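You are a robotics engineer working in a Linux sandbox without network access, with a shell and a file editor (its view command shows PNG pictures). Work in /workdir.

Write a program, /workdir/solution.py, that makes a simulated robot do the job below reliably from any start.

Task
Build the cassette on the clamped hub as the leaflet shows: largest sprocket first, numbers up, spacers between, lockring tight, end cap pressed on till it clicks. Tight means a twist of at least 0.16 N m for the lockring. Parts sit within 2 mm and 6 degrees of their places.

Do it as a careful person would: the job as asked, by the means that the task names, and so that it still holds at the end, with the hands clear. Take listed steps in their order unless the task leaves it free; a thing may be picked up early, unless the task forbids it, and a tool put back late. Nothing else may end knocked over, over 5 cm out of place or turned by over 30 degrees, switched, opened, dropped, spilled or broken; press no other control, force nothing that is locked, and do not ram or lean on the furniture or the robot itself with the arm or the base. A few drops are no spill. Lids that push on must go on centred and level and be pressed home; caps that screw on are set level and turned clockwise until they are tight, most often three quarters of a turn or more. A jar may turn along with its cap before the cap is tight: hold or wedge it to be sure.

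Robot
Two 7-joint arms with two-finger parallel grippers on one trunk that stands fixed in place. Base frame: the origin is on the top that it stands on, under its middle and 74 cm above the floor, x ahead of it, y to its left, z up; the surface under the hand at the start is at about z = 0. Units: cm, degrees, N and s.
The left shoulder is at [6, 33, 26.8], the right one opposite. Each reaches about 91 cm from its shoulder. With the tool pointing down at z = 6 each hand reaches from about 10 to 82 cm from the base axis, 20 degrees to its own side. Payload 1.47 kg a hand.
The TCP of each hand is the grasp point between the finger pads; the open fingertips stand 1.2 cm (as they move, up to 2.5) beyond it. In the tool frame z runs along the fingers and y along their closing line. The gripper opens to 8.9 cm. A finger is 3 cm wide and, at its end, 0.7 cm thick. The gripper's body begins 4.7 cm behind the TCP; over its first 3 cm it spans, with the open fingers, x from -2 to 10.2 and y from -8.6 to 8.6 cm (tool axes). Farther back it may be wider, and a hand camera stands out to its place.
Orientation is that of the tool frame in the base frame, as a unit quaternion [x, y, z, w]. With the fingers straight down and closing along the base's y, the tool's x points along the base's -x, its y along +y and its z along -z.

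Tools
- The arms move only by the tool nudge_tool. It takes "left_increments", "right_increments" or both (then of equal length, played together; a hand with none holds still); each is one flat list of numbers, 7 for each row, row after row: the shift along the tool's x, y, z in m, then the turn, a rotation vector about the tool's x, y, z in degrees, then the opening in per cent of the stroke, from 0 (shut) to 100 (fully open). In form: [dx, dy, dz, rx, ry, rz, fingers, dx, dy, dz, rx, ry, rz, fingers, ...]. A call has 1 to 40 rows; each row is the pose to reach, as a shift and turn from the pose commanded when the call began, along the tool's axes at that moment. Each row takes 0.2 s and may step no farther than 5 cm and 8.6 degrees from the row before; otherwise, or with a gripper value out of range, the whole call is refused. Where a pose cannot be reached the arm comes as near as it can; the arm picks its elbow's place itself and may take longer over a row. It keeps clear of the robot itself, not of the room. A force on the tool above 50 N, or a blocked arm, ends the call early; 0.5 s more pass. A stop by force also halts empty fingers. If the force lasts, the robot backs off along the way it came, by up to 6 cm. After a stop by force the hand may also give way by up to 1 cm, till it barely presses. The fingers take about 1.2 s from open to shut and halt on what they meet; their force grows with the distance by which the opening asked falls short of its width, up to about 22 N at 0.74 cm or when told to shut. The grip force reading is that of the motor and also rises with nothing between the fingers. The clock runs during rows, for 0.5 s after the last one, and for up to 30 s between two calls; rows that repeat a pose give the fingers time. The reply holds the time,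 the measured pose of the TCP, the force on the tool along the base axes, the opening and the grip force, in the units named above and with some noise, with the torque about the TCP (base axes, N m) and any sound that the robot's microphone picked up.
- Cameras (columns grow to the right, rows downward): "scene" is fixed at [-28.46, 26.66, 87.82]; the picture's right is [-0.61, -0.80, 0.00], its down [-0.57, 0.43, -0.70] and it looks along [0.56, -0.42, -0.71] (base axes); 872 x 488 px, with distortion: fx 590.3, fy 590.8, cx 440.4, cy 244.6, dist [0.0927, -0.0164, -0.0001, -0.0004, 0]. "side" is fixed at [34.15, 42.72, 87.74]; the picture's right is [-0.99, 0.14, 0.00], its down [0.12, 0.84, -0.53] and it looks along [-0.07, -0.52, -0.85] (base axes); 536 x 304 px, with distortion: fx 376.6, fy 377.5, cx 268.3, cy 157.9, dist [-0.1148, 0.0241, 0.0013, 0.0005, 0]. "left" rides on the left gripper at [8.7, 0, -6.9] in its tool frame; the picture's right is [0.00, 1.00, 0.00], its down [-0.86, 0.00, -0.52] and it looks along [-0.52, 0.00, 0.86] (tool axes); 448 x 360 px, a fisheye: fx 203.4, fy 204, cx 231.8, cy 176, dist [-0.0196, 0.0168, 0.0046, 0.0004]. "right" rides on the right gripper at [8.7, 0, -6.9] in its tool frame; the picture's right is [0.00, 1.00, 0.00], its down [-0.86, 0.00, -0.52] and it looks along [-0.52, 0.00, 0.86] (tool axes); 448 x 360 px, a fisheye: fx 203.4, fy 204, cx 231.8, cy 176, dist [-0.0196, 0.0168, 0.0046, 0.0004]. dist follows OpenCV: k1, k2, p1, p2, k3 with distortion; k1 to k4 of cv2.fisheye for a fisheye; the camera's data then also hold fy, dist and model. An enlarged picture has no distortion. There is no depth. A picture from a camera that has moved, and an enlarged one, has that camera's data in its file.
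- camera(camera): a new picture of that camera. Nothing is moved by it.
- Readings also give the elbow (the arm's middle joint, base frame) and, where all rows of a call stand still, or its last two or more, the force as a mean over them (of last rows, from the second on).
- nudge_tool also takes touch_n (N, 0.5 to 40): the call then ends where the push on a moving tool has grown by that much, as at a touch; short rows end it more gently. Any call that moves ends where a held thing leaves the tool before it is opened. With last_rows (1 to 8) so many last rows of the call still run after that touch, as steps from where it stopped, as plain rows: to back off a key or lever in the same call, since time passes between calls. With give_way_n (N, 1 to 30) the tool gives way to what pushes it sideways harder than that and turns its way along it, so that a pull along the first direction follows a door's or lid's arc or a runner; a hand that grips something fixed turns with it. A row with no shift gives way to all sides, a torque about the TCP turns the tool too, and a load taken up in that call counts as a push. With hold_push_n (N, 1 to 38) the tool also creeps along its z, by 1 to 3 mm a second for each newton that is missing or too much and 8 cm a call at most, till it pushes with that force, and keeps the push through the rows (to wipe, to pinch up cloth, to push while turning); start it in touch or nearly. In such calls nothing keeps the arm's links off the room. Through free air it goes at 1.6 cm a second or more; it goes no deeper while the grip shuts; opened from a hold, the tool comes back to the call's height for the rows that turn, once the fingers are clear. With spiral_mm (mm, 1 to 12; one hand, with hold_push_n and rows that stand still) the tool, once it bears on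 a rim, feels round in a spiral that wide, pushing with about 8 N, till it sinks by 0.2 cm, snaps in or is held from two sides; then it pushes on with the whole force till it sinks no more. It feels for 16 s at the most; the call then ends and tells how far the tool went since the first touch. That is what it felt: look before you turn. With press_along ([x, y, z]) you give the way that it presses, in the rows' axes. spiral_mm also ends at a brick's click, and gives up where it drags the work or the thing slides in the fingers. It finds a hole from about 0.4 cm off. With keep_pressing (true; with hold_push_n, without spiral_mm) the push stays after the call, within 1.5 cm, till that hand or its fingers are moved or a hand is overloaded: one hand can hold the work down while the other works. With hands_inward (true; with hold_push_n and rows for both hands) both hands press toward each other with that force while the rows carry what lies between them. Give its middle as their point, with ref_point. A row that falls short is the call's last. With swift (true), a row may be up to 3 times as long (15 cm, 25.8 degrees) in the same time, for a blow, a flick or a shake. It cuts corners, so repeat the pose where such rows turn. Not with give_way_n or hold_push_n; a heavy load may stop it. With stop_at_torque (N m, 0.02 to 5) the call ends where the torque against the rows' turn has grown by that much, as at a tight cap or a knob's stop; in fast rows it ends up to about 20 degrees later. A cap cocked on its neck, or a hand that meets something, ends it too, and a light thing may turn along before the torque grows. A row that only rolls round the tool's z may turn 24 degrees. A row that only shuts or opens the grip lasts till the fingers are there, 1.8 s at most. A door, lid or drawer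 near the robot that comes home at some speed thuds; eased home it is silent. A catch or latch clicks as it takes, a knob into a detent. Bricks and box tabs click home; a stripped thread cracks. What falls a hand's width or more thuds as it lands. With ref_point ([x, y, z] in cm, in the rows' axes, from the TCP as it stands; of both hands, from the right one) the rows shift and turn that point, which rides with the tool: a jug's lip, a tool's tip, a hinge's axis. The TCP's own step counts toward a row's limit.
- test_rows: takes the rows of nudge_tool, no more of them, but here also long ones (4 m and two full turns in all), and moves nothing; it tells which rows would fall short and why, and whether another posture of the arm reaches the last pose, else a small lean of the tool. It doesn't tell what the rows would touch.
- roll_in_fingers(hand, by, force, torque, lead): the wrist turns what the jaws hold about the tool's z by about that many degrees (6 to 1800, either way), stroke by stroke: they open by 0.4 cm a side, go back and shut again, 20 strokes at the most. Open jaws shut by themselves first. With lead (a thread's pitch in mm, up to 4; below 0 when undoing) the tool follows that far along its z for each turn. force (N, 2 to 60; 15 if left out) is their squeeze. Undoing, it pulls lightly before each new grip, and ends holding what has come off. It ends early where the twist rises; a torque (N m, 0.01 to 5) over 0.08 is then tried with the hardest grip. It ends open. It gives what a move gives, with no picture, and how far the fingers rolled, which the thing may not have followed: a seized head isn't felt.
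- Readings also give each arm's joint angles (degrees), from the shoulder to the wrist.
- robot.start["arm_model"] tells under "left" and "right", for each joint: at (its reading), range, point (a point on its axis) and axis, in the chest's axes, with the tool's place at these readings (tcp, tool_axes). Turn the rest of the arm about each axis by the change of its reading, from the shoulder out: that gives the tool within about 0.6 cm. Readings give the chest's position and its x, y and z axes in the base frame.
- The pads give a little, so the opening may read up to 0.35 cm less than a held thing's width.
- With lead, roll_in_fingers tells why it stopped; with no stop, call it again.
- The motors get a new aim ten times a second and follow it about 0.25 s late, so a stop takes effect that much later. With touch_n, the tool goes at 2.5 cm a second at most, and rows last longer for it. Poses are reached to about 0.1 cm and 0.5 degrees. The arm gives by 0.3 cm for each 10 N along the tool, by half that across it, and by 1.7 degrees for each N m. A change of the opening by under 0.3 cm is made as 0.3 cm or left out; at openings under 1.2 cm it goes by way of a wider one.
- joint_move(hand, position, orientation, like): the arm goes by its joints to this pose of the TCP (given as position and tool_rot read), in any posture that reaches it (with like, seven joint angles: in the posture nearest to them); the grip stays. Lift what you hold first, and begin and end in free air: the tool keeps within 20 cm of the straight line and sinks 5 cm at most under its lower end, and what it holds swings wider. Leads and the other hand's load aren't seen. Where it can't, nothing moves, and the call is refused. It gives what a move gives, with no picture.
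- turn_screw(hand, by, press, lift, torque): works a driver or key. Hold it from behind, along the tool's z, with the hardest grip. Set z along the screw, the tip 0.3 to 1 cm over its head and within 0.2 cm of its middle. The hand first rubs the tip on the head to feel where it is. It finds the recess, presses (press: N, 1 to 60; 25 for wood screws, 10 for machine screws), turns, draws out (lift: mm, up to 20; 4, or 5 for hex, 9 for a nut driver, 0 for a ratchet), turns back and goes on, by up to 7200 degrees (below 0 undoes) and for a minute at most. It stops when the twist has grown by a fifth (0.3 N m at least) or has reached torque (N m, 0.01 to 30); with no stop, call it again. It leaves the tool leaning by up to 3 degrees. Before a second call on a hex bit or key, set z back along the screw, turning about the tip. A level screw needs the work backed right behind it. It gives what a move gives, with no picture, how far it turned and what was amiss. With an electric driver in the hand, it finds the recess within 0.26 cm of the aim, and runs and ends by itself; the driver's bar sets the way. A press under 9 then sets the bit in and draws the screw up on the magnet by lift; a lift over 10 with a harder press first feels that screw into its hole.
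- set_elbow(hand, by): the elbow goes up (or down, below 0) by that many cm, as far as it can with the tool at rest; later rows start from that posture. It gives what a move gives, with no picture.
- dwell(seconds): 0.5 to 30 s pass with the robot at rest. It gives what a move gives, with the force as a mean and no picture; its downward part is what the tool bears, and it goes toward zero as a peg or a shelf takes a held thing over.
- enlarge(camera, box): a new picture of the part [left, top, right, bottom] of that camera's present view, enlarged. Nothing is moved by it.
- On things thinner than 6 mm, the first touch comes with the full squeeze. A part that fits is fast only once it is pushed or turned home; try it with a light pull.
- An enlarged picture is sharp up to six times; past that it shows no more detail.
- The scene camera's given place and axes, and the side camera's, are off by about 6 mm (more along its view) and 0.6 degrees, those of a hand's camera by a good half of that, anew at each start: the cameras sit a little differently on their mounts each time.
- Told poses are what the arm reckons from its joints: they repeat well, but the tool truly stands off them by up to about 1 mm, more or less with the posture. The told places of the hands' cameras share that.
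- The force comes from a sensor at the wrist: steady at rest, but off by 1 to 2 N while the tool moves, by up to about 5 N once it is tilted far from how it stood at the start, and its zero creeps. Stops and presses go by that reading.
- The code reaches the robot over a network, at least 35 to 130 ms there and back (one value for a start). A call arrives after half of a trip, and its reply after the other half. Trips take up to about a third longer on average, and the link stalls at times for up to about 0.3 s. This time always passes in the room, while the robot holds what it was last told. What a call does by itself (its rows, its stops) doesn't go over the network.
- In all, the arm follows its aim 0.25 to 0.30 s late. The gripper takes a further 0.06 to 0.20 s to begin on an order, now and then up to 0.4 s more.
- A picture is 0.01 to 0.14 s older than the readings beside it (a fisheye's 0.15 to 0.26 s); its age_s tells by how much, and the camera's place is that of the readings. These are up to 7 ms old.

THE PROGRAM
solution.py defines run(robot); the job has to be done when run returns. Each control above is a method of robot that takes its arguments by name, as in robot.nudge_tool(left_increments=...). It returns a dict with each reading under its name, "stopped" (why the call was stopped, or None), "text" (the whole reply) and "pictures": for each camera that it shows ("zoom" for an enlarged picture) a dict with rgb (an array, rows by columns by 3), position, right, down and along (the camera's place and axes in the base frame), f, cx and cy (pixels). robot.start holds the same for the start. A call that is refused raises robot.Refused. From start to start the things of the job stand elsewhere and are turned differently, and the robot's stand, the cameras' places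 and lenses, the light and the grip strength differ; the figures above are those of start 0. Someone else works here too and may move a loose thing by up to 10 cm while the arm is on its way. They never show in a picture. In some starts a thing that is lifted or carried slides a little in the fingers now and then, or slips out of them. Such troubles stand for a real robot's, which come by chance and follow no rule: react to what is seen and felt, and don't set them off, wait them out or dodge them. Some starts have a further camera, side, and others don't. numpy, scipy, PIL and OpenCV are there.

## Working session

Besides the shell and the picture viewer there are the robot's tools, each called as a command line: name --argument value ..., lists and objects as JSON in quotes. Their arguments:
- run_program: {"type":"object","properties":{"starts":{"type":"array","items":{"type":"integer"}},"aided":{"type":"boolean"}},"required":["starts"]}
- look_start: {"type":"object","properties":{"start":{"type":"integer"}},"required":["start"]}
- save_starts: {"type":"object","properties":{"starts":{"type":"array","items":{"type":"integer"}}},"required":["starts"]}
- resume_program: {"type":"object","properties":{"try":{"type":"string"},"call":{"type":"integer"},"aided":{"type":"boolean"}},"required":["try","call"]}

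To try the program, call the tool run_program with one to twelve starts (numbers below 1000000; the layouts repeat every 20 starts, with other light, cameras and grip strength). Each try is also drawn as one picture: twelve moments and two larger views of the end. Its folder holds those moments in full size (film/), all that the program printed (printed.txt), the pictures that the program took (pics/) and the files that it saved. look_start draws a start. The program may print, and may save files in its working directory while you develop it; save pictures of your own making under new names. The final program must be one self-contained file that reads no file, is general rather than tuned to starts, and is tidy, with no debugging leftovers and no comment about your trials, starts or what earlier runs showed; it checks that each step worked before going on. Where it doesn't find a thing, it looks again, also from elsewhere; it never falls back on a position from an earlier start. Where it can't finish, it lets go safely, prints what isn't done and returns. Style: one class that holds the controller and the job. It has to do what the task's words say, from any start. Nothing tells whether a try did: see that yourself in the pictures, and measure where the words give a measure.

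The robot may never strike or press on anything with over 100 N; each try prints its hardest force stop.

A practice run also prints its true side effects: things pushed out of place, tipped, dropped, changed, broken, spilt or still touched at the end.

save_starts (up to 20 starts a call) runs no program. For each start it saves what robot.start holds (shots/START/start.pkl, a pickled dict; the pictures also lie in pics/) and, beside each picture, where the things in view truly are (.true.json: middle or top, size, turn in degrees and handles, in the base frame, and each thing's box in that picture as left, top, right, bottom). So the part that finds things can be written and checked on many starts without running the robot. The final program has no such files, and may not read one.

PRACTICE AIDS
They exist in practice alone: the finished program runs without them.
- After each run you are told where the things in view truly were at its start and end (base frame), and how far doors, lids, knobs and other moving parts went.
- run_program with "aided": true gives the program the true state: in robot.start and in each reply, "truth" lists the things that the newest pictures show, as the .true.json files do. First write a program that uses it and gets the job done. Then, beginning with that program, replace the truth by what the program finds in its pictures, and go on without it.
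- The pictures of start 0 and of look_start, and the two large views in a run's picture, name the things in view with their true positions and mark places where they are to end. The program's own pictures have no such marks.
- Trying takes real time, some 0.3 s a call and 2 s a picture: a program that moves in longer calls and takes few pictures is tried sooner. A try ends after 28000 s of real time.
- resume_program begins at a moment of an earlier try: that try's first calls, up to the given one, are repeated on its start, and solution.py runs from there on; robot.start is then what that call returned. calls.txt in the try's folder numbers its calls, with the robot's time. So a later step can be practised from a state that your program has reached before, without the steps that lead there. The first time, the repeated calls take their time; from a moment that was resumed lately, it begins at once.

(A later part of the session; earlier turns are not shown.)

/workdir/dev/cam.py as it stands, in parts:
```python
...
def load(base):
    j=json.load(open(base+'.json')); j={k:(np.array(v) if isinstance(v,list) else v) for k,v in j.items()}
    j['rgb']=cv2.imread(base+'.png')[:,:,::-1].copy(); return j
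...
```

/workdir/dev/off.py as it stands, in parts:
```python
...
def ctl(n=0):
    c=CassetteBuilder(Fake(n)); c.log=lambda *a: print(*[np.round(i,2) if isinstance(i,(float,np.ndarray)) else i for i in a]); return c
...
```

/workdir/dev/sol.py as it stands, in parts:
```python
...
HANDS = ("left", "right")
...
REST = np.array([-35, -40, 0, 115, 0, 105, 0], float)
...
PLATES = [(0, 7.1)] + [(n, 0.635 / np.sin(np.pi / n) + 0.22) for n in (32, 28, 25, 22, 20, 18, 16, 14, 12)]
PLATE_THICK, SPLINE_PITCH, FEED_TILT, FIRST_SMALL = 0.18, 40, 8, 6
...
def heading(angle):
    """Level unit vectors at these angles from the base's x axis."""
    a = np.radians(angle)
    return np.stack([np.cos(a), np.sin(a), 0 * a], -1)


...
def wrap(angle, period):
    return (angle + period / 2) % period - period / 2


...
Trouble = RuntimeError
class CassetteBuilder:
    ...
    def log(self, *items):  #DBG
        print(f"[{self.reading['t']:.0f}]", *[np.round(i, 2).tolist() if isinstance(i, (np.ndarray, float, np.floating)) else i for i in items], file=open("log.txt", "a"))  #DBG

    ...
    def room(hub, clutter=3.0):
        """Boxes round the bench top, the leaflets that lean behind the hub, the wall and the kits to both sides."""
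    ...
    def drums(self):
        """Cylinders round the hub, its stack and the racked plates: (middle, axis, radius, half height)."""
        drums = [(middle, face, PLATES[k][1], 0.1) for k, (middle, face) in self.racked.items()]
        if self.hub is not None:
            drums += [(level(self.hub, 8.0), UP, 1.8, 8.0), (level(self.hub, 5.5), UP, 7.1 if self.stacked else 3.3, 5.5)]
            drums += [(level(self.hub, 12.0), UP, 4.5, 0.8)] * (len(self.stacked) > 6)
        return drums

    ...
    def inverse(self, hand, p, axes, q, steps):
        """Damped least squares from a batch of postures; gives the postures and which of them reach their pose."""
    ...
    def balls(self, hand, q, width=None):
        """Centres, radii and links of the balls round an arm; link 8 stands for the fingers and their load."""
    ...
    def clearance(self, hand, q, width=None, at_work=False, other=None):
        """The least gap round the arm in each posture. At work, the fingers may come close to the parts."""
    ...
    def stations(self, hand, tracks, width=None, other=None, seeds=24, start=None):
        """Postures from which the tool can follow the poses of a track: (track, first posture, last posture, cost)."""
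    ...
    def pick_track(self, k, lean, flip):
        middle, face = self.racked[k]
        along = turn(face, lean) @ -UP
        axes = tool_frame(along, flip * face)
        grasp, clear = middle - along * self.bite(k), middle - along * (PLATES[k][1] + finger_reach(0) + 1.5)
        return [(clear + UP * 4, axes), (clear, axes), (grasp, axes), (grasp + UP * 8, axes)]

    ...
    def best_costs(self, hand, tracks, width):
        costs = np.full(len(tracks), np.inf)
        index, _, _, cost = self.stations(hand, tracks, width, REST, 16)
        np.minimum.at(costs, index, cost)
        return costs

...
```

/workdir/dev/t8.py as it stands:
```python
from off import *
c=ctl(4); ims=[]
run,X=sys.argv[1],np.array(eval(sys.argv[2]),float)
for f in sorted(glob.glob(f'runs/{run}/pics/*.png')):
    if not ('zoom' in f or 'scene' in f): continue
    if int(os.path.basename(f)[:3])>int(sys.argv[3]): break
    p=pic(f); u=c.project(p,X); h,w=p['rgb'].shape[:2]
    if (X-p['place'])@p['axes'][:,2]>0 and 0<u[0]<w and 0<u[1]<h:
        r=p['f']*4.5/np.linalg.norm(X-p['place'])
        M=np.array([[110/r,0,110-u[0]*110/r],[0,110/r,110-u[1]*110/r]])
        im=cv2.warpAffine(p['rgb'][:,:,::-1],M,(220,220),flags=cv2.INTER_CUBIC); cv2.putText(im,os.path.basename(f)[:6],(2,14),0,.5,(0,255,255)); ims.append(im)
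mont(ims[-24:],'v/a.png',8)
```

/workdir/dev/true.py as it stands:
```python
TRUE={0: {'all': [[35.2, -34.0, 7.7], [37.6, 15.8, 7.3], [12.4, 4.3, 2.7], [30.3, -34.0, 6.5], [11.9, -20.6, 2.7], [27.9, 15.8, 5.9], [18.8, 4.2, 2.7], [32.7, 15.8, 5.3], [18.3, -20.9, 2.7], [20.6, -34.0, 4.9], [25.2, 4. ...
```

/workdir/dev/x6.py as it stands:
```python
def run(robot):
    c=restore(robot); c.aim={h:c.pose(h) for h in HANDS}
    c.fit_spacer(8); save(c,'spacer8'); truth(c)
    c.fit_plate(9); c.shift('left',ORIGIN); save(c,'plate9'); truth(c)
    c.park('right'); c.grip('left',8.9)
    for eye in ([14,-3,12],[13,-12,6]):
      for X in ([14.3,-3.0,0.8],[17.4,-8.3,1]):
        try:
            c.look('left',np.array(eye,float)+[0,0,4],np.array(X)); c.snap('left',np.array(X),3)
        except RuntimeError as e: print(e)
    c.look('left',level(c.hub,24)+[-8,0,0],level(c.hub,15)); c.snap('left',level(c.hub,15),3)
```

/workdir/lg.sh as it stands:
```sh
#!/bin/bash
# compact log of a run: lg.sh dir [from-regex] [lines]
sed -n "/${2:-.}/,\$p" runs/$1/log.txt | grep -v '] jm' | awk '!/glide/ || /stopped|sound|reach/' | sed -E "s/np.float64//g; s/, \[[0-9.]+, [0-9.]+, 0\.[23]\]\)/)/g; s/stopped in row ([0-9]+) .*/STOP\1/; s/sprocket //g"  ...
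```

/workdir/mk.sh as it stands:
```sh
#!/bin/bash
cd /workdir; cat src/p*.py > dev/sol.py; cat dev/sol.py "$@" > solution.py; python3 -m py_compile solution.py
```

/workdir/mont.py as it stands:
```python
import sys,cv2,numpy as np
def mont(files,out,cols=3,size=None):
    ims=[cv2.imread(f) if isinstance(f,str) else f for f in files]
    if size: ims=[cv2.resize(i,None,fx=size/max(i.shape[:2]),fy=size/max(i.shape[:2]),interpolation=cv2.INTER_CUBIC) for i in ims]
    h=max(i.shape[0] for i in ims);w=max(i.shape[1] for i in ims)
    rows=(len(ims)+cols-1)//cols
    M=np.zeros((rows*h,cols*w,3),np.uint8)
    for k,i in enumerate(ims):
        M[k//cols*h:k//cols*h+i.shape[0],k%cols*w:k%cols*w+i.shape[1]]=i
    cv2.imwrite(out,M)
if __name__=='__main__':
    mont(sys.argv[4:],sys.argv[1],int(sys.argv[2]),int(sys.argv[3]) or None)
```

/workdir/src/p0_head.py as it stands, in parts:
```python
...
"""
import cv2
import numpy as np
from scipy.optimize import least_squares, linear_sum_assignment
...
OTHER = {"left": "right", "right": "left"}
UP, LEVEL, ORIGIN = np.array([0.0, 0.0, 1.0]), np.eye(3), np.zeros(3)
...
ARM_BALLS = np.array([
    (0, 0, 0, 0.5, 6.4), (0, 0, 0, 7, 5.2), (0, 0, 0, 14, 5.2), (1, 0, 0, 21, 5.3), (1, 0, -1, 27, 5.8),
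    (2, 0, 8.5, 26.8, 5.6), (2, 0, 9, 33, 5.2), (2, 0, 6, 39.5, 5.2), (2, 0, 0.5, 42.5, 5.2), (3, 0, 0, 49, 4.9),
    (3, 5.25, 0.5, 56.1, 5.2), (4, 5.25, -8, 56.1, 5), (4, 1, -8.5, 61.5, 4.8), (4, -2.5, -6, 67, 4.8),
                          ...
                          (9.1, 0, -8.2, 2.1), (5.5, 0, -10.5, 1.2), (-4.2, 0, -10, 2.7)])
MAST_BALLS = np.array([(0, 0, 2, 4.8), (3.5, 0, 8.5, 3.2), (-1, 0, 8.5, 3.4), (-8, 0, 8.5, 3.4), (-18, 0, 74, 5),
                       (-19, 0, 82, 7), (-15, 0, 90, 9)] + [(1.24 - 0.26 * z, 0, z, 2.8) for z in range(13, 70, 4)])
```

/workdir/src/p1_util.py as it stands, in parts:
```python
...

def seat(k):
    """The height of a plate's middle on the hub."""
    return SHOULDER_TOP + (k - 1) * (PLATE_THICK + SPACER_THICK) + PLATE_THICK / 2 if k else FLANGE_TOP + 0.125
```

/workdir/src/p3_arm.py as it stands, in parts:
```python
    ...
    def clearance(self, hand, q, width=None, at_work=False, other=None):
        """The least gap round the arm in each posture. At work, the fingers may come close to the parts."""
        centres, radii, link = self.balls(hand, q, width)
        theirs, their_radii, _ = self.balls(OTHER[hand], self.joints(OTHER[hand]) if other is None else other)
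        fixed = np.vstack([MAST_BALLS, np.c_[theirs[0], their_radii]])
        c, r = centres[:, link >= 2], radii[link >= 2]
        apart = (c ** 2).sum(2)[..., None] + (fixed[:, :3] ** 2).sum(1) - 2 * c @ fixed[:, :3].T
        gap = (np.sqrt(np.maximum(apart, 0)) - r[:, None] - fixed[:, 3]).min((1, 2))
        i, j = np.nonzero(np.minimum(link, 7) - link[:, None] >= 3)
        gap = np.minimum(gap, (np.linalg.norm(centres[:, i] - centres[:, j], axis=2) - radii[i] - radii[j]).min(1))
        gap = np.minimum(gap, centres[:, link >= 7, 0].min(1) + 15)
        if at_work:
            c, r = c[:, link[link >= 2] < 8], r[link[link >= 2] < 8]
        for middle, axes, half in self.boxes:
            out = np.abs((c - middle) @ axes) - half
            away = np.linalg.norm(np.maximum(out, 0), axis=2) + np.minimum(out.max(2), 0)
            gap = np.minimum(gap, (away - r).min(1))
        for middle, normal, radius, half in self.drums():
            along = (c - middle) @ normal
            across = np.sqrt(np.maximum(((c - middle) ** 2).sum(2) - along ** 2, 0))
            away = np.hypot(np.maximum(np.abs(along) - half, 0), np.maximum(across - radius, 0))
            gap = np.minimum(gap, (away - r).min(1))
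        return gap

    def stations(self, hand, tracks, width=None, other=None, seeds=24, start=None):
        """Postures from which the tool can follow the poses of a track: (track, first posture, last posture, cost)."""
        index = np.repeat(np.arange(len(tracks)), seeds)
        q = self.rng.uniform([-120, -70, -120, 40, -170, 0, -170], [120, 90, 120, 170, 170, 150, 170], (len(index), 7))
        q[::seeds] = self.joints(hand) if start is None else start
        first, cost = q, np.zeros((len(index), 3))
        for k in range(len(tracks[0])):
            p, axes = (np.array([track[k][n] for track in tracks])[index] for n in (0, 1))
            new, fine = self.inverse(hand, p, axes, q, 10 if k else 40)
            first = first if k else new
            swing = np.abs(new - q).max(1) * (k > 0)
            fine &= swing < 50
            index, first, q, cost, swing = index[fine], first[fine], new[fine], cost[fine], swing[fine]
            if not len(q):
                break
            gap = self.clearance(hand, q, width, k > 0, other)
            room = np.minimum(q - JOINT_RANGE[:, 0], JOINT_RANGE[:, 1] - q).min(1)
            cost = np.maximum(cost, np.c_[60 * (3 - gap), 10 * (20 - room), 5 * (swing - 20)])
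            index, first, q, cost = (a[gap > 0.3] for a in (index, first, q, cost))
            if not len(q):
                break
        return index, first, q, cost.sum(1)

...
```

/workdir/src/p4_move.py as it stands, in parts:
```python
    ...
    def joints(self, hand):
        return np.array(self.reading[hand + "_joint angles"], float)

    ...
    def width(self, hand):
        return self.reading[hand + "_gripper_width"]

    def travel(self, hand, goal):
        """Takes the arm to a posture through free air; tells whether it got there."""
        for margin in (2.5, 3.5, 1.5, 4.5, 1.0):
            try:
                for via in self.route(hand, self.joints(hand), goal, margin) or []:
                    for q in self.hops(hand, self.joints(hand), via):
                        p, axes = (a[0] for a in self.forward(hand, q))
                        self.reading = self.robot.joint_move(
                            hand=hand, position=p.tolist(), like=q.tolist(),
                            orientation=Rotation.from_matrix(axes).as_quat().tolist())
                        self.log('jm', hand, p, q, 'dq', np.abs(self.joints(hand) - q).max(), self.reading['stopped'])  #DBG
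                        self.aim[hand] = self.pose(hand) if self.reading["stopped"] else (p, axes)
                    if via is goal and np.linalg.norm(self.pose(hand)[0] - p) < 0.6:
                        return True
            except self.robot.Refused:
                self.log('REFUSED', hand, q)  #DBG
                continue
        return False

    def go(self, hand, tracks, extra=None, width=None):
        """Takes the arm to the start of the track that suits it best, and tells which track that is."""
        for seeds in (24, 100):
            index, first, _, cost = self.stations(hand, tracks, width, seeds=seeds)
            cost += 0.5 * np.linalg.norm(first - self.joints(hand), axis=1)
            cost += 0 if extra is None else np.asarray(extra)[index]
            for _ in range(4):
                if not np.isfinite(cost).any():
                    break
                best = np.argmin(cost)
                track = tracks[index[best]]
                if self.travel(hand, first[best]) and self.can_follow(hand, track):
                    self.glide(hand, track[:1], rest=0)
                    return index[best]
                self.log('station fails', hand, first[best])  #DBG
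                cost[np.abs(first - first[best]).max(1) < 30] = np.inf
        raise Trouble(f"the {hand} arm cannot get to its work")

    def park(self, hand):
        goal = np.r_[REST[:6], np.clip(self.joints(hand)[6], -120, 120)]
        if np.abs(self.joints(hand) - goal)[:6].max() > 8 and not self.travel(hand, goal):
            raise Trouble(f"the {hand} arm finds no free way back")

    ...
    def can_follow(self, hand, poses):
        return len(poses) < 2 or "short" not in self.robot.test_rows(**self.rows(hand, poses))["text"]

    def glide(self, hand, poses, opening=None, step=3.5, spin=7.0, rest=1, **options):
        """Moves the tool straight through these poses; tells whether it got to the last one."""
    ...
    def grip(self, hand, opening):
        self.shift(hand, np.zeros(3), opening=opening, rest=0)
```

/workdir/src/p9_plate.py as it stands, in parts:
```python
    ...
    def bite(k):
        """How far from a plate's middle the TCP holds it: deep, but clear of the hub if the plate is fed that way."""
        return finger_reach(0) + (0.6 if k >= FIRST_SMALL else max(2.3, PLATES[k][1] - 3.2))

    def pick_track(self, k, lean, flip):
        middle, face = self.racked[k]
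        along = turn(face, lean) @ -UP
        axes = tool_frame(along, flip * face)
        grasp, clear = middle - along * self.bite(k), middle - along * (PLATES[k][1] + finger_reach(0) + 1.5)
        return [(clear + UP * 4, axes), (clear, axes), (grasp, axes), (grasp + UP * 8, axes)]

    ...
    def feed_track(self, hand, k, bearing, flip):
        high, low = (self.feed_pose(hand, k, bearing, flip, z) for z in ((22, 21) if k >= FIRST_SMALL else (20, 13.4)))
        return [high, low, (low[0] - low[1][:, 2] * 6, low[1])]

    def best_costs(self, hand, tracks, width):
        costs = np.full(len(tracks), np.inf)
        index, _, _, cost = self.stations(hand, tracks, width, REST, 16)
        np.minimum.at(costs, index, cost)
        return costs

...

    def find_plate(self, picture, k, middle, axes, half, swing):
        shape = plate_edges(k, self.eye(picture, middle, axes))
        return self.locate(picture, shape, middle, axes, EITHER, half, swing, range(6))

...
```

resume_program --try "019_start0" --call 480 --aided true

```text
start 0: the program crashed; ended at 724 s after 32 calls; force stops 0; side effects: none; picture: runs/022_start0/film.png
truly, at the start (base frame, cm): spoke guard middle [35.2, -34.0, 7.7], turned -90.0 degrees; shiny thirty-two-tooth sprocket middle [37.6, 15.8, 7.3], turned -90.0 degrees; sprocket spacer middle [12.4, 4.3, 2.7], turned -90.0 degrees; shiny twenty-eight-tooth sprocket middle [30.3, -34.0, 6.5], turned -90.0 degrees; sprocket spacer middle [11.9, -20.6, 2.7], turned -93.0 degrees; shiny twenty-five-tooth sprocket middle [27.9, 15.8, 5.9], turned -90.0 degrees; sprocket spacer middle [18.8, 4.2, 2.7], turned -90.0 degrees; shiny twenty-two-tooth sprocket middle [32.7, 15.8, 5.3], turned -90.0 degrees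; sprocket spacer middle [18.3, -20.9, 2.7], turned -93.0 degrees; shiny twenty-tooth sprocket middle [20.6, -34.0, 4.9], turned -90.0 degrees; sprocket spacer middle [25.2, 4.2, 2.7], turned -90.0 degrees; shiny eighteen-tooth sprocket middle [23.1, 15.7, 4.5], turned -90.0 degrees; sprocket spacer middle [24.7, -21.2, 2.7], turned -93.0 degrees; shiny sixteen-tooth sprocket middle [25.4, -34.0, 4.1], turned -90.0 degrees; sprocket spacer middle [31.6, 4.2, 2.7], turned -90.0 degrees; shiny fourteen-tooth sprocket middle [18.2, 15.7, 3.7], turned -90.0 degrees
truly, at the end (base frame, cm): spoke guard middle [25.8, -9.0, 10.4], turned -54.0 degrees; shiny thirty-two-tooth sprocket middle [25.8, -9.0, 10.9], turned -10.0 degrees; sprocket spacer middle [25.8, -9.0, 11.1], turned -130.0 degrees; shiny twenty-eight-tooth sprocket middle [25.8, -9.0, 11.3], turned -50.0 degrees; sprocket spacer middle [25.8, -9.0, 12.4], turned -33.0 degrees; shiny twenty-five-tooth sprocket middle [25.8, -9.0, 11.8], turned -10.0 degrees; sprocket spacer middle [25.8, -9.0, 11.5], turned -101.0 degrees; shiny twenty-two-tooth sprocket middle [25.8, -9.0, 12.2], turned -10.0 degrees; sprocket spacer middle [25.8, -9.0, 14.1], turned -83.0 degrees; shiny twenty-tooth sprocket middle [25.8, -9.0, 12.6], turned -10.0 degrees; sprocket spacer middle [25.8, -9.0, 13.2], turned -110.0 degrees; shiny eighteen-tooth sprocket middle [25.8, -9.0, 13.0], turned -170.0 degrees; sprocket spacer middle [25.8, -8.9, 13.6], turned -73.0 degrees; shiny sixteen-tooth sprocket middle [25.8, -9.0, 13.4], turned -50.0 degrees; sprocket spacer middle [25.8, -9.0, 12.0], turned -120.0 degrees; shiny fourteen-tooth sprocket middle [25.8, -9.0, 13.9], turned -130.0 degrees
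Traceback (most recent call last):
  File "solution.py", line 986, in run
    c.fit_plate(9); c.shift('left',ORIGIN); save(c,'plate9'); truth(c)
    ~~~~~~~~~~~^^^
  File "solution.py", line 946, in fit_plate
    hand, offset, held = self.take_plate(k)
                         ~~~~~~~~~~~~~~~^^^
  File "solution.py", line 760, in take_plate
    self.go(hand, [track])
    ~~~~~~~^^^^^^^^^^^^^^^
  File "solution.py", line 426, in go
    raise Trouble(f"the {hand} arm cannot get to its work")
RuntimeError: the left arm cannot get to its work
```

```bash
cd /workdir; ./lg.sh 022_start0; ls runs/022_start0/pics/*zoom.png | wc -l; python3 mont.py v/a.png 4 448 $(ls runs/022_start0/pics/*zoom.png | tail -12)
```

```text
[686] station fails right [99.61, -27.13, -40.86, 156.43, 156.06, -47.33, 18.77]
[696] peg [18.29, -20.89, 2.78] 0.85
[709] ring [-0.04, 0.01, 1.37] [-0.54, 0.0] 0.88
[709] stack [-0.01, -0.07, 0.04] 0.4
[712] spacer tips -0.08 [-1.5, -0.6, 5.4]
[714] TRUTH  10.4 10.9 11.1 11.3 11.5 11.8 12.0 12.2 12.4 12.6 13.0 13.2 13.4 13.6 13.9 14.1
[714] holds 9 [(9999, 'left', -40, -1, 80), (9999, 'left', -40, 1, 80), (9999, 'left', -30, -1, 50)]
3
```

View /workdir/v/a.png

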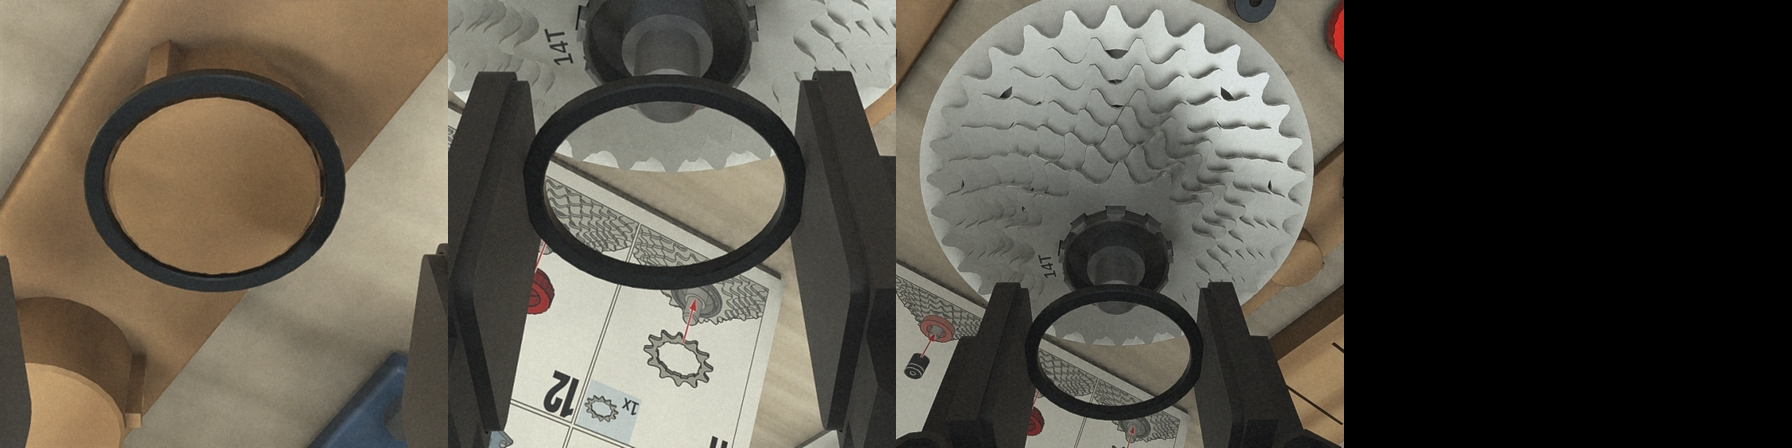

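```bash
cd /workdir; cat > dev/t9.py <<'E'
from off import *
HUBS={0:(26,-9),1:(31,11),2:(26,1),3:(26,-4),4:(36,16),5:(31,-9),16:(36,-14),19:(31,-4)}
for n in (0,3,2,5):
    c=ctl(n); c.hub=np.array([*HUBS[n],0.]); c.boxes=c.room(c.hub); c.axis={h:c.hub for h in HANDS}
    for k in (9,8,5):
        c.racked={j:(np.array(m),np.array(f)) for j,(m,f) in TRUE[n]['plates'].items() if j>=k}; c.stacked={j:0 for j in range(k)}
        for hand in HANDS:
            L=range(-60,61,15)
            C=[c.best_costs(hand,[c.pick_track(k,l,f) for l in L],1.4) for f in (1,-1)]
            print(n,k,c.racked[k][0],hand,np.minimum(C[0],9999).round().astype(int),np.minimum(C[1],9999).round().astype(int))
E
python3 dev/t9.py
```

```text
0 9 [ 15.76 -34.     3.25] left [9999 9999 9999 9999 9999 9999 9999 9999 9999] [9999 9999 9999 9999 9999 9999 9999 9999 9999]
0 9 [ 15.76 -34.     3.25] right [9999 9999 9999 9999 9999 9999 9999 9999 9999] [9999 9999 9999 9999 9999 9999 9999 9999 9999]
0 8 [18.2 15.7  3.7] left [9999 9999    0    0  111  122 9999 9999 9999] [9999 9999    0   57  129 9999 9999 9999 9999]
0 8 [18.2 15.7  3.7] right [9999 9999    1    0   91 9999 9999 9999 9999] [9999   20    5  115  140 9999 9999 9999 9999]
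0 5 [ 20.6 -34.    4.9] left [9999 9999 9999 9999   52 9999 9999 9999 9999] [9999 9999 9999 9999 9999 9999 9999 9999 9999]
0 5 [ 20.6 -34.    4.9] right [9999 9999 9999 9999 9999 9999  160  120 9999] [9999 9999  223   14 9999 9999 9999 9999 9999]
3 9 [ 18.37 -29.15   3.25] left [9999 9999 9999 9999 9999 9999 9999 9999 9999] [9999 9999 9999 9999 9999 9999 9999 9999 9999]
3 9 [ 18.37 -29.15   3.25] right [9999 9999 9999 9999 9999   50   82  111  154] [9999 9999 9999 9999 9999 9999 9999 9999 9999]
3 8 [15.8 21.   3.7] left [9999 9999   36 9999 9999 9999 9999 9999 9999] [ 141  220   42  166 9999 9999 9999 9999 9999]
3 8 [15.8 21.   3.7] right [9999 9999  109 9999 9999 9999 9999 9999 9999] [ 261  148 9999 9999 9999 9999 9999 9999 9999]
3 5 [ 23.2 -28.9   4.9] left [9999 9999 9999 9999   74  105   66   63 9999] [9999 9999 9999 9999   98  105   66 9999 9999]
3 5 [ 23.2 -28.9   4.9] right [9999 9999 9999 9999 9999  128   72   63 9999] [9999 9999  244   15 9999  126   70 9999 9999]
2 9 [ 15.76 -24.     3.25] left [9999 9999 9999 9999 9999 9999 9999 9999  238] [9999 9999 9999 9999 9999 9999 9999 9999 9999]
2 9 [ 15.76 -24.     3.25] right [9999 9999 9999 9999 9999 9999  105   45 9999] [9999 9999 9999 9999  172 9999  105 9999 9999]
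2 8 [20.5 24.   3.7] left [9999 9999 9999  163  267   93 9999 9999 9999] [9999 9999   55  168 9999 9999 9999 9999 9999]
2 8 [20.5 24.   3.7] right [9999 9999 9999  103 9999 9999 9999 9999 9999] [9999 9999   67  103 9999 9999 9999 9999 9999]
2 5 [ 20.6 -24.    4.9] left [9999 9999 9999 9999 9999  151   47   42 9999] [9999 9999 9999 9999 9999  151   20 9999 9999]
2 5 [ 20.6 -24.    4.9] right [9999 9999 9999 9999 9999  122   33   31 9999] [9999 9999 9999   95   97  109   14 9999 9999]
5 9 [ 18.88 -31.58   3.25] left [9999 9999 9999 9999 9999 9999 9999  108  154] [9999 9999 9999 9999 9999 9999 9999 9999 9999]
5 9 [ 18.88 -31.58   3.25] right [9999 9999  202 9999 9999 9999   81   90  191] [9999  242  214 9999 9999 9999 9999 9999 9999]
5 8 [23.  14.5  3.7] left [9999 9999   40    0    0   59 9999 9999 9999] [9999   52    9    0   44 9999 9999 9999 9999]
5 8 [23.  14.5  3.7] right [9999 9999   40    0    0  135  192 9999 9999] [9999   48   50    0    0   43 9999 9999 9999]
5 5 [ 23.7 -32.    4.9] left [9999 9999 9999 9999    0   31   16   77 9999] [9999 9999 9999 9999  104   31   93 9999 9999]
5 5 [ 23.7 -32.    4.9] right [9999 9999 9999 9999 9999  113   75   77 9999] [9999 9999  185    0 9999  121  102 9999 9999]
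```

```bash
cd /workdir; cat > dev/t9.py <<'E'
from off import *
n=0
c=ctl(n); c.hub=np.array([26,-9,0.]); c.boxes=c.room(c.hub); c.axis={h:c.hub for h in HANDS}
k=9
c.racked={j:(np.array(m),np.array(f)) for j,(m,f) in TRUE[n]['plates'].items() if j>=k}; c.stacked={j:0 for j in range(k)}
col=lambda p: np.hypot(p[...,0]-6,p[...,1]+33)
for hand in HANDS:
  for f in (1,-1):
    for l in range(-60,61,15):
        p,ax=c.pick_track(k,l,f)[2]
        q=c.rng.uniform([-170,-110,-170,10,-170,-90,-170],[170,110,170,178,170,170,170],(300,7))
        q,ok=c.inverse(hand,p,ax,q,60); q=q[ok]
        if not len(q): print(hand,f,l,'no ik'); continue
        g=c.clearance(hand,q,1.4,True,REST); b=g.argmax()
        B=c.boxes; c.boxes=[]; g2=c.clearance(hand,q,1.4,True,REST); c.boxes=B
        ce,r,link=c.balls(hand,q[b],1.4); d=(col(ce[0])-r-4.6); d[link<3]=99
        print(hand,f,l,'along',ax[:,2].round(2),'x',ax[:,0].round(1),len(q),'gap',g[b].round(1),'noroom',g2.max().round(1),'col',d.min().round(1),link[d.argmin()],q[b].round())
E
python3 dev/t9.py; python3 dev/t8.py 019_start0 "(12,-33.5,3)" 40;  python3 mont.py v/b.png 2 800 runs/019_start0/pics/009_zoom.png runs/019_start0/pics/000_side.png
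```

```text
left 1 -60 no ik
left 1 -45 no ik
left 1 -30 no ik
left 1 -15 no ik
left 1 0 along [ 0.  0. -1.] x [ 0. -1.  0.] 105 gap -2.0 noroom -2.0 col -0.7 7 [-133.  -86.  -89.   62.  -87.   93.   19.]
left 1 15 along [ 0.   -0.26 -0.97] x [ 0.  -1.   0.3] 132 gap -4.5 noroom -4.5 col -0.7 7 [-91. -41. 171.  92.  14.  33. -18.]
left 1 30 along [ 0.   -0.5  -0.87] x [ 0.  -0.9  0.5] 142 gap -2.9 noroom -2.9 col -0.0 7 [-88. -37. 171. 106.  45.  10. -46.]
left 1 45 along [ 0.   -0.71 -0.71] x [ 0.  -0.7  0.7] 137 gap 0.5 noroom 0.5 col 0.9 7 [-100.  -41.  171.  114.  -41.  -25.   31.]
left 1 60 along [ 0.   -0.87 -0.5 ] x [ 0.  -0.5  0.9] 126 gap 0.4 noroom 1.1 col 1.7 7 [-152.  -58. -126.  107. -171.   22.  123.]
left -1 -60 no ik
left -1 -45 no ik
left -1 -30 no ik
left -1 -15 no ik
left -1 0 along [ 0.  0. -1.] x [0. 1. 0.] 87 gap -2.0 noroom -2.0 col -0.7 7 [  47.   88.   95.   62.  -91.   95. -161.]
left -1 15 along [ 0.   -0.26 -0.97] x [-0.   1.  -0.3] 111 gap -4.5 noroom -4.5 col -0.7 7 [ 77.  40.   4.  93.  -1.  32. 171.]
left -1 30 along [ 0.   -0.5  -0.87] x [-0.   0.9 -0.5] 174 gap -2.9 noroom -2.9 col -0.0 7 [-88. -37. 171. 106.  45.  10. 134.]
left -1 45 along [ 0.   -0.71 -0.71] x [-0.   0.7 -0.7] 174 gap -0.3 noroom 0.5 col 0.9 7 [ 40.  60.  61. 108.  58. -34.  85.]
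left -1 60 along [ 0.   -0.87 -0.5 ] x [-0.   0.5 -0.9] 137 gap -4.1 noroom 1.1 col 1.7 7 [  28.   58.   54.  107. -171.   22.  -57.]
right 1 -60 along [ 0.    0.87 -0.5 ] x [ 0.  -0.5 -0.9] 187 gap -4.1 noroom 1.9 col 2.9 8 [  93.  -44. -163.  139. -171.  -56. -167.]
right 1 -45 along [ 0.    0.71 -0.71] x [ 0.  -0.7 -0.7] 157 gap -2.3 noroom 1.8 col 2.3 7 [ 171.  -49.  116.  156. -130.  -71.  139.]
right 1 -30 along [ 0.    0.5  -0.87] x [ 0.  -0.9 -0.5] 67 gap -0.8 noroom 1.1 col -4.1 3 [  -3.   14.  -64.  162. -148.  -46.  171.]
right 1 -15 along [ 0.    0.26 -0.97] x [ 0.  -1.  -0.3] 23 gap -0.0 noroom -0.0 col -7.0 3 [ 163.   14.  154.  168. -171.  -35. -140.]
right 1 0 along [ 0.  0. -1.] x [ 0. -1.  0.] 17 gap -0.9 noroom -0.9 col -3.3 4 [ 12. -26. -11. 173. 171. -33. -80.]
right 1 15 along [ 0.   -0.26 -0.97] x [ 0.  -1.   0.3] 26 gap -0.7 noroom -0.7 col -4.8 3 [-170.   17. -154.  170.  171.  -34.  -48.]
right 1 30 along [ 0.   -0.5  -0.87] x [ 0.  -0.9  0.5] 59 gap 0.0 noroom 0.0 col -4.5 3 [123.  13. -68. 162. 171. -38. -28.]
right 1 45 along [ 0.   -0.71 -0.71] x [ 0.  -0.7  0.7] 125 gap 0.5 noroom 0.5 col 0.7 3 [ 93.  27. -29. 152. 171. -45. -19.]
right 1 60 along [ 0.   -0.87 -0.5 ] x [ 0.  -0.5  0.9] 142 gap 0.4 noroom 1.1 col -4.2 3 [145.  14. -74. 166. -10.  66. 163.]
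right -1 -60 along [ 0.    0.87 -0.5 ] x [0.  0.5 0.9] 133 gap -2.3 noroom 1.9 col -2.2 3 [  7.  19. -69. 160.  35.  80. 171.]
right -1 -45 along [ 0.    0.71 -0.71] x [0.  0.7 0.7] 150 gap -2.2 noroom 1.8 col 2.3 7 [-114.   38.   53.  149.  171.  -47.   42.]
right -1 -30 along [ 0.    0.5  -0.87] x [0.  0.9 0.5] 84 gap -0.8 noroom 1.1 col -0.9 4 [-171.  -23.  102.  164. -140.  -52.  -21.]
right -1 -15 along [ 0.    0.26 -0.97] x [0.  1.  0.3] 25 gap -0.0 noroom -0.0 col -0.7 3 [ 19. -23. -52. 168. 171. -35.  68.]
right -1 0 along [ 0.  0. -1.] x [0. 1. 0.] 14 gap -0.9 noroom -0.9 col -3.3 4 [ 12. -26. -11. 173. 171. -33. 100.]
right -1 15 along [ 0.   -0.26 -0.97] x [-0.   1.  -0.3] 30 gap -0.7 noroom -0.7 col -4.8 3 [-170.   17. -154.  170.  171.  -34.  132.]
right -1 30 along [ 0.   -0.5  -0.87] x [-0.   0.9 -0.5] 44 gap 0.0 noroom 0.0 col -4.5 3 [123.  13. -68. 162. 171. -38. 152.]
right -1 45 along [ 0.   -0.71 -0.71] x [-0.   0.7 -0.7] 140 gap -0.3 noroom 0.5 col 0.7 3 [-87. -27. 151. 152. 171. -45. 161.]
right -1 60 along [ 0.   -0.87 -0.5 ] x [-0.   0.5 -0.9] 174 gap -4.1 noroom 1.1 col 1.7 7 [ 88.  44. -19. 142. 171. -53. 166.]
```

View /workdir/v/b.png

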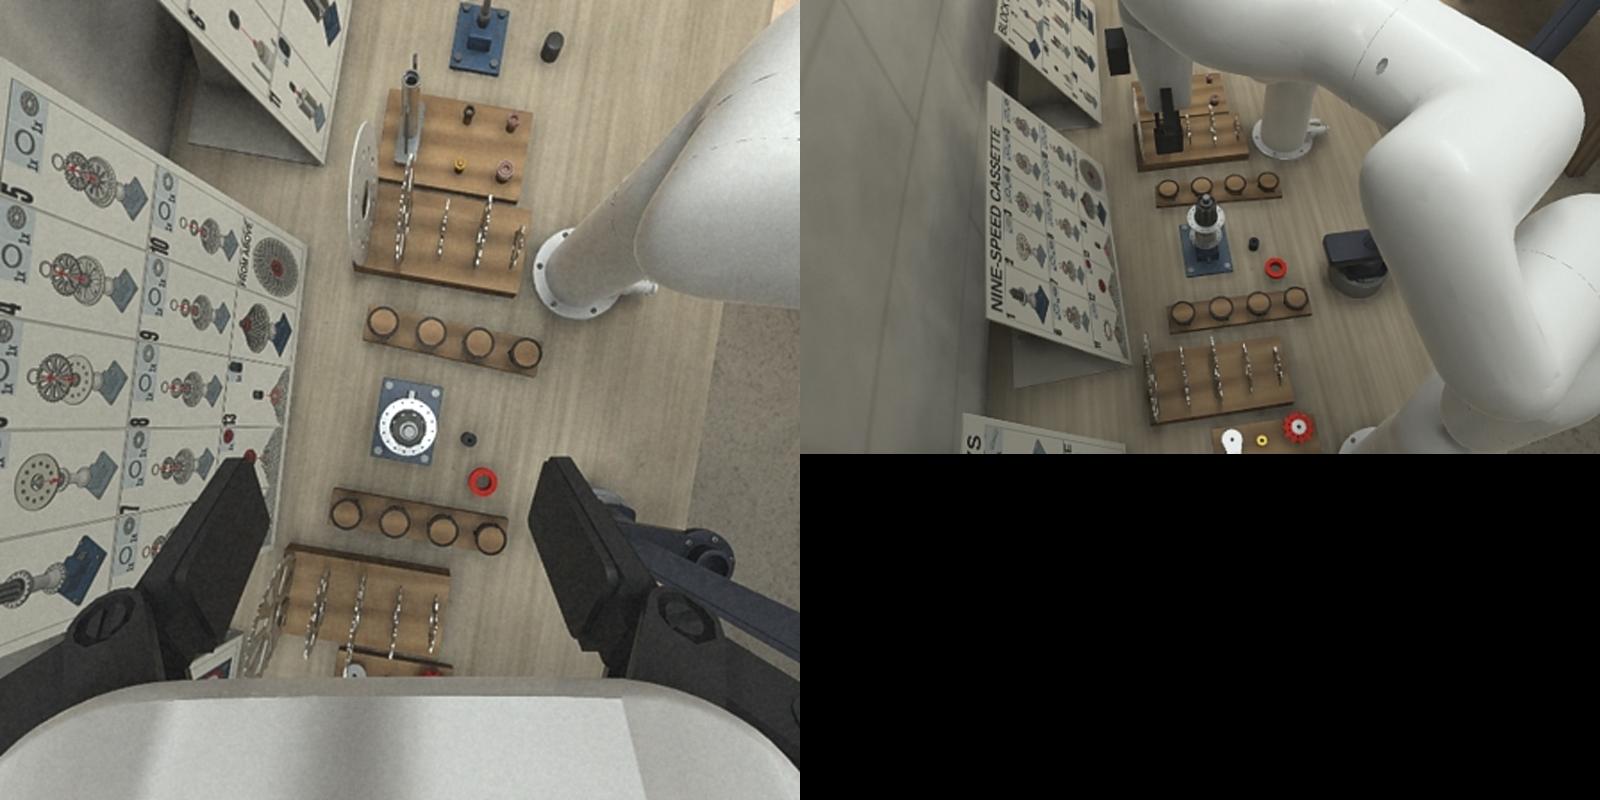

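```bash
cd /workdir; python3 - <<'E'
s=open('src/p0_head.py').read()
s=s.replace('''    (0, 0, 0, 0.5, 6.4), (0, 0, 0, 7, 5.2), (0, 0, 0, 14, 5.2), (1, 0, 0, 21, 5.3), (1, 0, -1, 27, 5.8),
''','''    (1, 0, 0, 21, 5.3), (1, 0, -1, 27, 5.8),
''')
s=s.replace('''MAST_BALLS =''','''COLUMNS = [(np.array([6, y, z]), UP, radius, z) for y in (33, -33) for radius, z in ((4.5, 9.0), (6.4, 0.6))]
MAST_BALLS =''')
open('src/p0_head.py','w').write(s)
s=open('src/p3_arm.py').read()
a=s.index('        if at_work:'); b=s.index('    def stations')
s=s[:a]+'''        gap = np.minimum(gap, drum_gap(c, r, COLUMNS))
        if at_work:
            c, r = c[:, link[link >= 2] < 8], r[link[link >= 2] < 8]
        for middle, axes, half in self.boxes:
            out = np.abs((c - middle) @ axes) - half
            away = np.linalg.norm(np.maximum(out, 0), axis=2) + np.minimum(out.max(2), 0)
            gap = np.minimum(gap, (away - r).min(1))
        return np.minimum(gap, drum_gap(c, r, self.drums()))

'''+s[b:]
open('src/p3_arm.py','w').write(s)
s=open('src/p1_util.py').read()
s=s.replace('''


def seat(k)''','''
def drum_gap(centres, radii, drums):
    """The least gap between each set of balls and cylinders given as (middle, axis, radius, half height)."""
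    gap = np.full(len(centres), np.inf)
    for middle, axis, radius, half in drums:
        along = (centres - middle) @ axis
        across = np.sqrt(np.maximum(((centres - middle) ** 2).sum(2) - along ** 2, 0))
        away = np.hypot(np.maximum(np.abs(along) - half, 0), np.maximum(across - radius, 0))
        gap = np.minimum(gap, (away - radii).min(1))
    return gap


def seat(k)''')
open('src/p1_util.py','w').write(s)
s=open('src/p9_plate.py').read()
s=s.replace("(grasp, axes), (grasp + UP * 8, axes)]","(grasp, axes), (grasp + UP * 2.5, axes),\n                (grasp + UP * 2.5 - along * 5.5, axes)]")
s=s.replace("return [(clear + UP * 4, axes), (clear","return [(clear - along * 4, axes), (clear")
open('src/p9_plate.py','w').write(s)
E
cat > dev/t9.py <<'E'
from off import *
HUBS={0:(26,-9),1:(31,11),2:(26,1),3:(26,-4),4:(36,16),5:(31,-9),16:(36,-14),19:(31,-4)}
for n in (0,3,2,5):
    c=ctl(n); c.hub=np.array([*HUBS[n],0.]); c.boxes=c.room(c.hub); c.axis={h:c.hub for h in HANDS}
    for k in (9,):
        c.racked={j:(np.array(m),np.array(f)) for j,(m,f) in TRUE[n]['plates'].items() if j>=k}; c.stacked={j:0 for j in range(k)}
        for hand in HANDS:
            L=range(-20,71,10)
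            C=[c.best_costs(hand,[c.pick_track(k,l,f) for l in L],1.4) for f in (1,-1)]
            print(n,k,c.racked[k][0],hand,np.minimum(C[0],9999).round().astype(int),np.minimum(C[1],9999).round().astype(int))
E
python3 dev/t9.py
```

```text
0 9 [ 15.76 -34.     3.25] left [9999 9999 9999 9999 9999 9999 9999 9999 9999 9999] [9999 9999 9999 9999 9999 9999 9999 9999 9999 9999]
0 9 [ 15.76 -34.     3.25] right [ 286 9999 9999 9999 9999 9999  243 9999 9999 9999] [9999 9999 9999 9999 9999 9999 9999 9999 9999 9999]
3 9 [ 18.37 -29.15   3.25] left [9999 9999 9999 9999 9999  159 9999  201  225 9999] [9999 9999 9999 9999 9999 9999  125 9999 9999 9999]
3 9 [ 18.37 -29.15   3.25] right [9999 9999 9999 9999 9999   12  151  143  290 9999] [9999 9999 9999 9999 9999   18  143 9999 9999 9999]
2 9 [ 15.76 -24.     3.25] left [9999 9999 9999 9999 9999 9999 9999  221  245 9999] [9999 9999 9999 9999 9999  105  125 9999 9999 9999]
2 9 [ 15.76 -24.     3.25] right [9999 9999 9999  110 9999  107   93  114  267 9999] [9999 9999 9999 9999  113    6  125 9999 9999 9999]
5 9 [ 18.88 -31.58   3.25] left [9999 9999 9999 9999 9999  144  111   82  154 9999] [9999 9999 9999 9999 9999  144  125 9999 9999 9999]
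5 9 [ 18.88 -31.58   3.25] right [ 193 9999 9999 9999 9999    0  110  132  154 9999] [9999 9999 9999 9999 9999   28  152 9999 9999 9999]
```

```bash
cd /workdir; cat > dev/t9.py <<'E'
from off import *
n=0
c=ctl(n); c.hub=np.array([26,-9,0.]); c.boxes=c.room(c.hub); c.axis={h:c.hub for h in HANDS}
k=9
c.racked={j:(np.array(m),np.array(f)) for j,(m,f) in TRUE[n]['plates'].items() if j>=k}; c.stacked={j:0 for j in range(k)}
for hand in HANDS:
  for f in (1,-1):
    for l in (30,35,40,45,50,55):
        T=c.pick_track(k,l,f)
        out=[]
        for m in range(1,6):
            i,a,b,cost=c.stations(hand,[T[:m]],1.4,REST,200)
            out.append(int(cost.min()) if len(i) else None)
        print(hand,f,l,out, (a[cost.argmin()].round(),b[cost.argmin()].round()) if len(i) else '')
E
python3 dev/t9.py
```

```text
left 1 30 [None, None, None, None, None] 
left 1 35 [None, None, None, None, None] 
left 1 40 [None, None, None, None, None] 
left 1 45 [None, None, None, None, None] 
left 1 50 [None, None, None, None, None] 
left 1 55 [None, None, None, None, None] 
left -1 30 [None, None, None, None, None] 
left -1 35 [None, None, None, None, None] 
left -1 40 [None, None, None, None, None] 
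left -1 45 [None, None, None, None, None] 
left -1 50 [77, 138, None, None, None] 
left -1 55 [90, None, None, None, None] 
right 1 30 [78, 149, None, None, None] 
right 1 35 [85, 161, 180, 229, 246] (array([ 41.,   3.,  26., 153., 163., -58., -10.]), array([ 38.,  -1.,  27., 155., 164., -59., -13.]))
right 1 40 [0, 46, 196, 141, 159] (array([  2.,  26.,  74., 152., 148., -68.,  18.]), array([ -4.,  21.,  77., 154., 151., -67.,  12.]))
right 1 45 [0, 12, 122, 132, 122] (array([ 12.,  34.,  66., 149., 146., -72.,  24.]), array([  7.,  29.,  68., 152., 148., -72.,  20.]))
right 1 50 [10, 27, 136, 104, 104] (array([ 36.,  29.,  39., 143., 153., -69.,  13.]), array([ 34.,  25.,  40., 147., 154., -69.,  11.]))
right 1 55 [62, 62, 88, 128, 115] (array([ 154.,  -59.,  -88.,  153.,  -44.,  111., -149.]), array([ 148.,  -59.,  -83.,  156.,  -43.,  113., -150.]))
right -1 30 [99, 148, None, None, None] 
right -1 35 [39, 185, 181, 187, 224] (array([ 135.,   89., -107.,  159., -138.,  -80.,   67.]), array([ 134.,   89., -110.,  160., -140.,  -79.,   64.]))
right -1 40 [17, 62, 147, 252, 290] (array([119., -54., -57., 165., -40., 101.,  14.]), array([115., -58., -53., 167., -39., 105.,  13.]))
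right -1 45 [41, 77, None, None, None] 
right -1 50 [54, 138, None, None, None] 
right -1 55 [90, None, None, None, None] 
```

```bash
cd /workdir; python3 - <<'E'
s=open('src/p4_move.py').read()
a=s.index('    def go(self'); b=s.index('    def park(self')
s=s[:a]+'''    def go(self, hand, tracks, extra=0.0):
        """Takes the arm to the start of the track that suits it best, and tells which track that is."""
        for seeds, bound in ((20, 250), (3000 // len(tracks), np.inf)):
            index, first, cost = self.stations(hand, tracks, min(seeds, 300))
            cost = np.where(cost < bound, cost + np.broadcast_to(extra, len(tracks))[index], np.inf)
            cost += 0.5 * np.linalg.norm(first - self.joints(hand), axis=1)
            for _ in range(5):
                if not np.isfinite(cost).any():
                    break
                best = np.argmin(cost)
                track = tracks[index[best]]
                if self.travel(hand, first[best]) and self.can_follow(hand, track):
                    self.glide(hand, track[:1], rest=0)
                    return index[best]
                self.log('station fails', hand, first[best], cost[best])  #DBG
                cost[np.abs(first - first[best]).max(1) < 25] = np.inf
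        raise Trouble(f"the {hand} arm cannot get to its work")

    def costs(self, hand, tracks, width, seeds=12):
        """How awkward each track is for an arm while the other one is parked."""
        costs = np.full(len(tracks), np.inf)
        index, _, cost = self.stations(hand, tracks, seeds, width, REST)
        np.minimum.at(costs, index, cost)
        return costs

    def send(self, tracks, opening, extra):
        """Sends the better placed hand to one of the tracks, with extra costs by hand; gives the hand and the track."""
        for seeds in (12, 60):
            costs = {hand: (self.costs(hand, tracks, opening, seeds) + extra[hand]).min() for hand in HANDS}
            if min(costs.values()) < 300:
                break
        self.log('send', {h: round(min(v, 9999)) for h, v in costs.items()})  #DBG
        for hand in sorted(HANDS, key=costs.get):
            self.park(OTHER[hand])
            self.grip(hand, opening)
            with suppress(Trouble):
                return hand, self.go(hand, tracks, extra[hand])
        raise Trouble("neither arm can get to its work")

'''+s[b:]
open('src/p4_move.py','w').write(s)
s=open('src/p0_head.py').read()
s=s.replace('import cv2\n','from contextlib import suppress\n\nimport cv2\n')
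open('src/p0_head.py','w').write(s)
s=open('src/p3_arm.py').read()
s=s.replace('def stations(self, hand, tracks, width=None, other=None, seeds=24, start=None):','def stations(self, hand, tracks, seeds, width=None, other=None):')
s=s.replace('(track, first posture, last posture, cost)','track, posture and cost of each').replace('self.joints(hand) if start is None else start','self.joints(hand)').replace('return index, first, q, cost.sum(1)','return index, first, cost.sum(1)')
open('src/p3_arm.py','w').write(s)
s=open('src/p9_plate.py').read()
a=s.index('    def best_costs'); b=s.index('    def find_plate')
s=s[:a]+'''    def choose_holds(self, k):
        """Leans and flips for pinching a plate, and for each hand the cost and bearing of feeding it that way."""
        holds = [(lean, flip) for lean in range(-50, 51, 10) for flip in (1, -1)]
        extra, bearings = {}, {}
        for hand, side in zip(HANDS, (1, -1)):
            feeds = side * np.arange(50, 101, 10)
            costs = {flip: self.costs(hand, [self.feed_track(hand, k, b, flip) for b in feeds], 1) for flip in (1, -1)}
            table = np.array([costs[flip] + 2 * abs(lean) + (k < FIRST_SMALL) * 1000 * (abs(lean) > 40)
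                              + (0 < k < FIRST_SMALL) * 50 * np.abs(wrap(feeds - lean - self.phase + 20, SPLINE_PITCH))
                              for lean, flip in holds])
            extra[hand], bearings[hand] = table.min(1), feeds[table.argmin(1)]
        return holds, extra, bearings

    def take_plate(self, k):
        """Pinches a plate and draws it out of its slot; gives the hand, its way to the hub and the plate's axes."""
        holds, extra, bearings = self.choose_holds(k)
        hand, n = self.send([self.pick_track(k, *hold) for hold in holds], 1.6, extra)
        track, flip, bearing = self.pick_track(k, *holds[n]), holds[n][1], bearings[hand][n]
        self.log('hold', k, hand, holds[n], bearing)  #DBG
        self.glide(hand, track[1:2], rest=0)
        self.glide(hand, track[2:3], touch_n=6)
        self.grip(hand, 0)
        face = self.racked.pop(k)[1]
        if not self.glide(hand, track[3:], step=1.5):
            raise RuntimeError("slipped")
        rim = heading(np.arange(0, 360, 30))[:, [0, 2, 1]] * (PLATES[k][1] - 1) + [0, 0, self.bite(k)]
        self.load[hand] = np.c_[rim, np.full(len(rim), 1.3)]
        self.go(hand, [self.feed_track(hand, k, bearing, flip)])
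        if self.width(hand) < 0.07:
            raise RuntimeError("slipped in carry")
        return hand, np.array([0, 0, self.bite(k)]), track[2][1].T @ np.column_stack([-UP, np.cross(UP, face), face])

'''+s[b:]
open('src/p9_plate.py','w').write(s)
s=open('src/pa_ring.py').read()
s=s.replace('best_costs','costs'); open('src/pa_ring.py','w').write(s)
E
./emb.sh 022_start0 spacer8; sed -i 's/    c.fit_spacer(8).*//' dev/x6.py; ./mk.sh dev/true.py dev/xh.py dev/state.py dev/x6.py
```

```text
[['507', '714.1', 's', 'nudge_tool'], ['508', '714.2', 's', 'camera']]
```

```bash
cd /workdir; python3 - <<'E'
s=open('src/p9_plate.py').read()
a=s.index('            table = np.array'); b=s.index('            extra[hand], bearings')
s=s[:a]+'''            table = np.array([costs[flip] + 2 * abs(lean) for lean, flip in holds])
            if 0 < k < FIRST_SMALL:
                table += [1000 * (np.abs(wrap(feeds - lean - self.phase + 20, SPLINE_PITCH)) > 5) for lean, _ in holds]
'''+s[b:]
open('src/p9_plate.py','w').write(s)
E
./mk.sh dev/true.py dev/xh.py dev/state.py dev/x6.py
```

```text
(no output)
```

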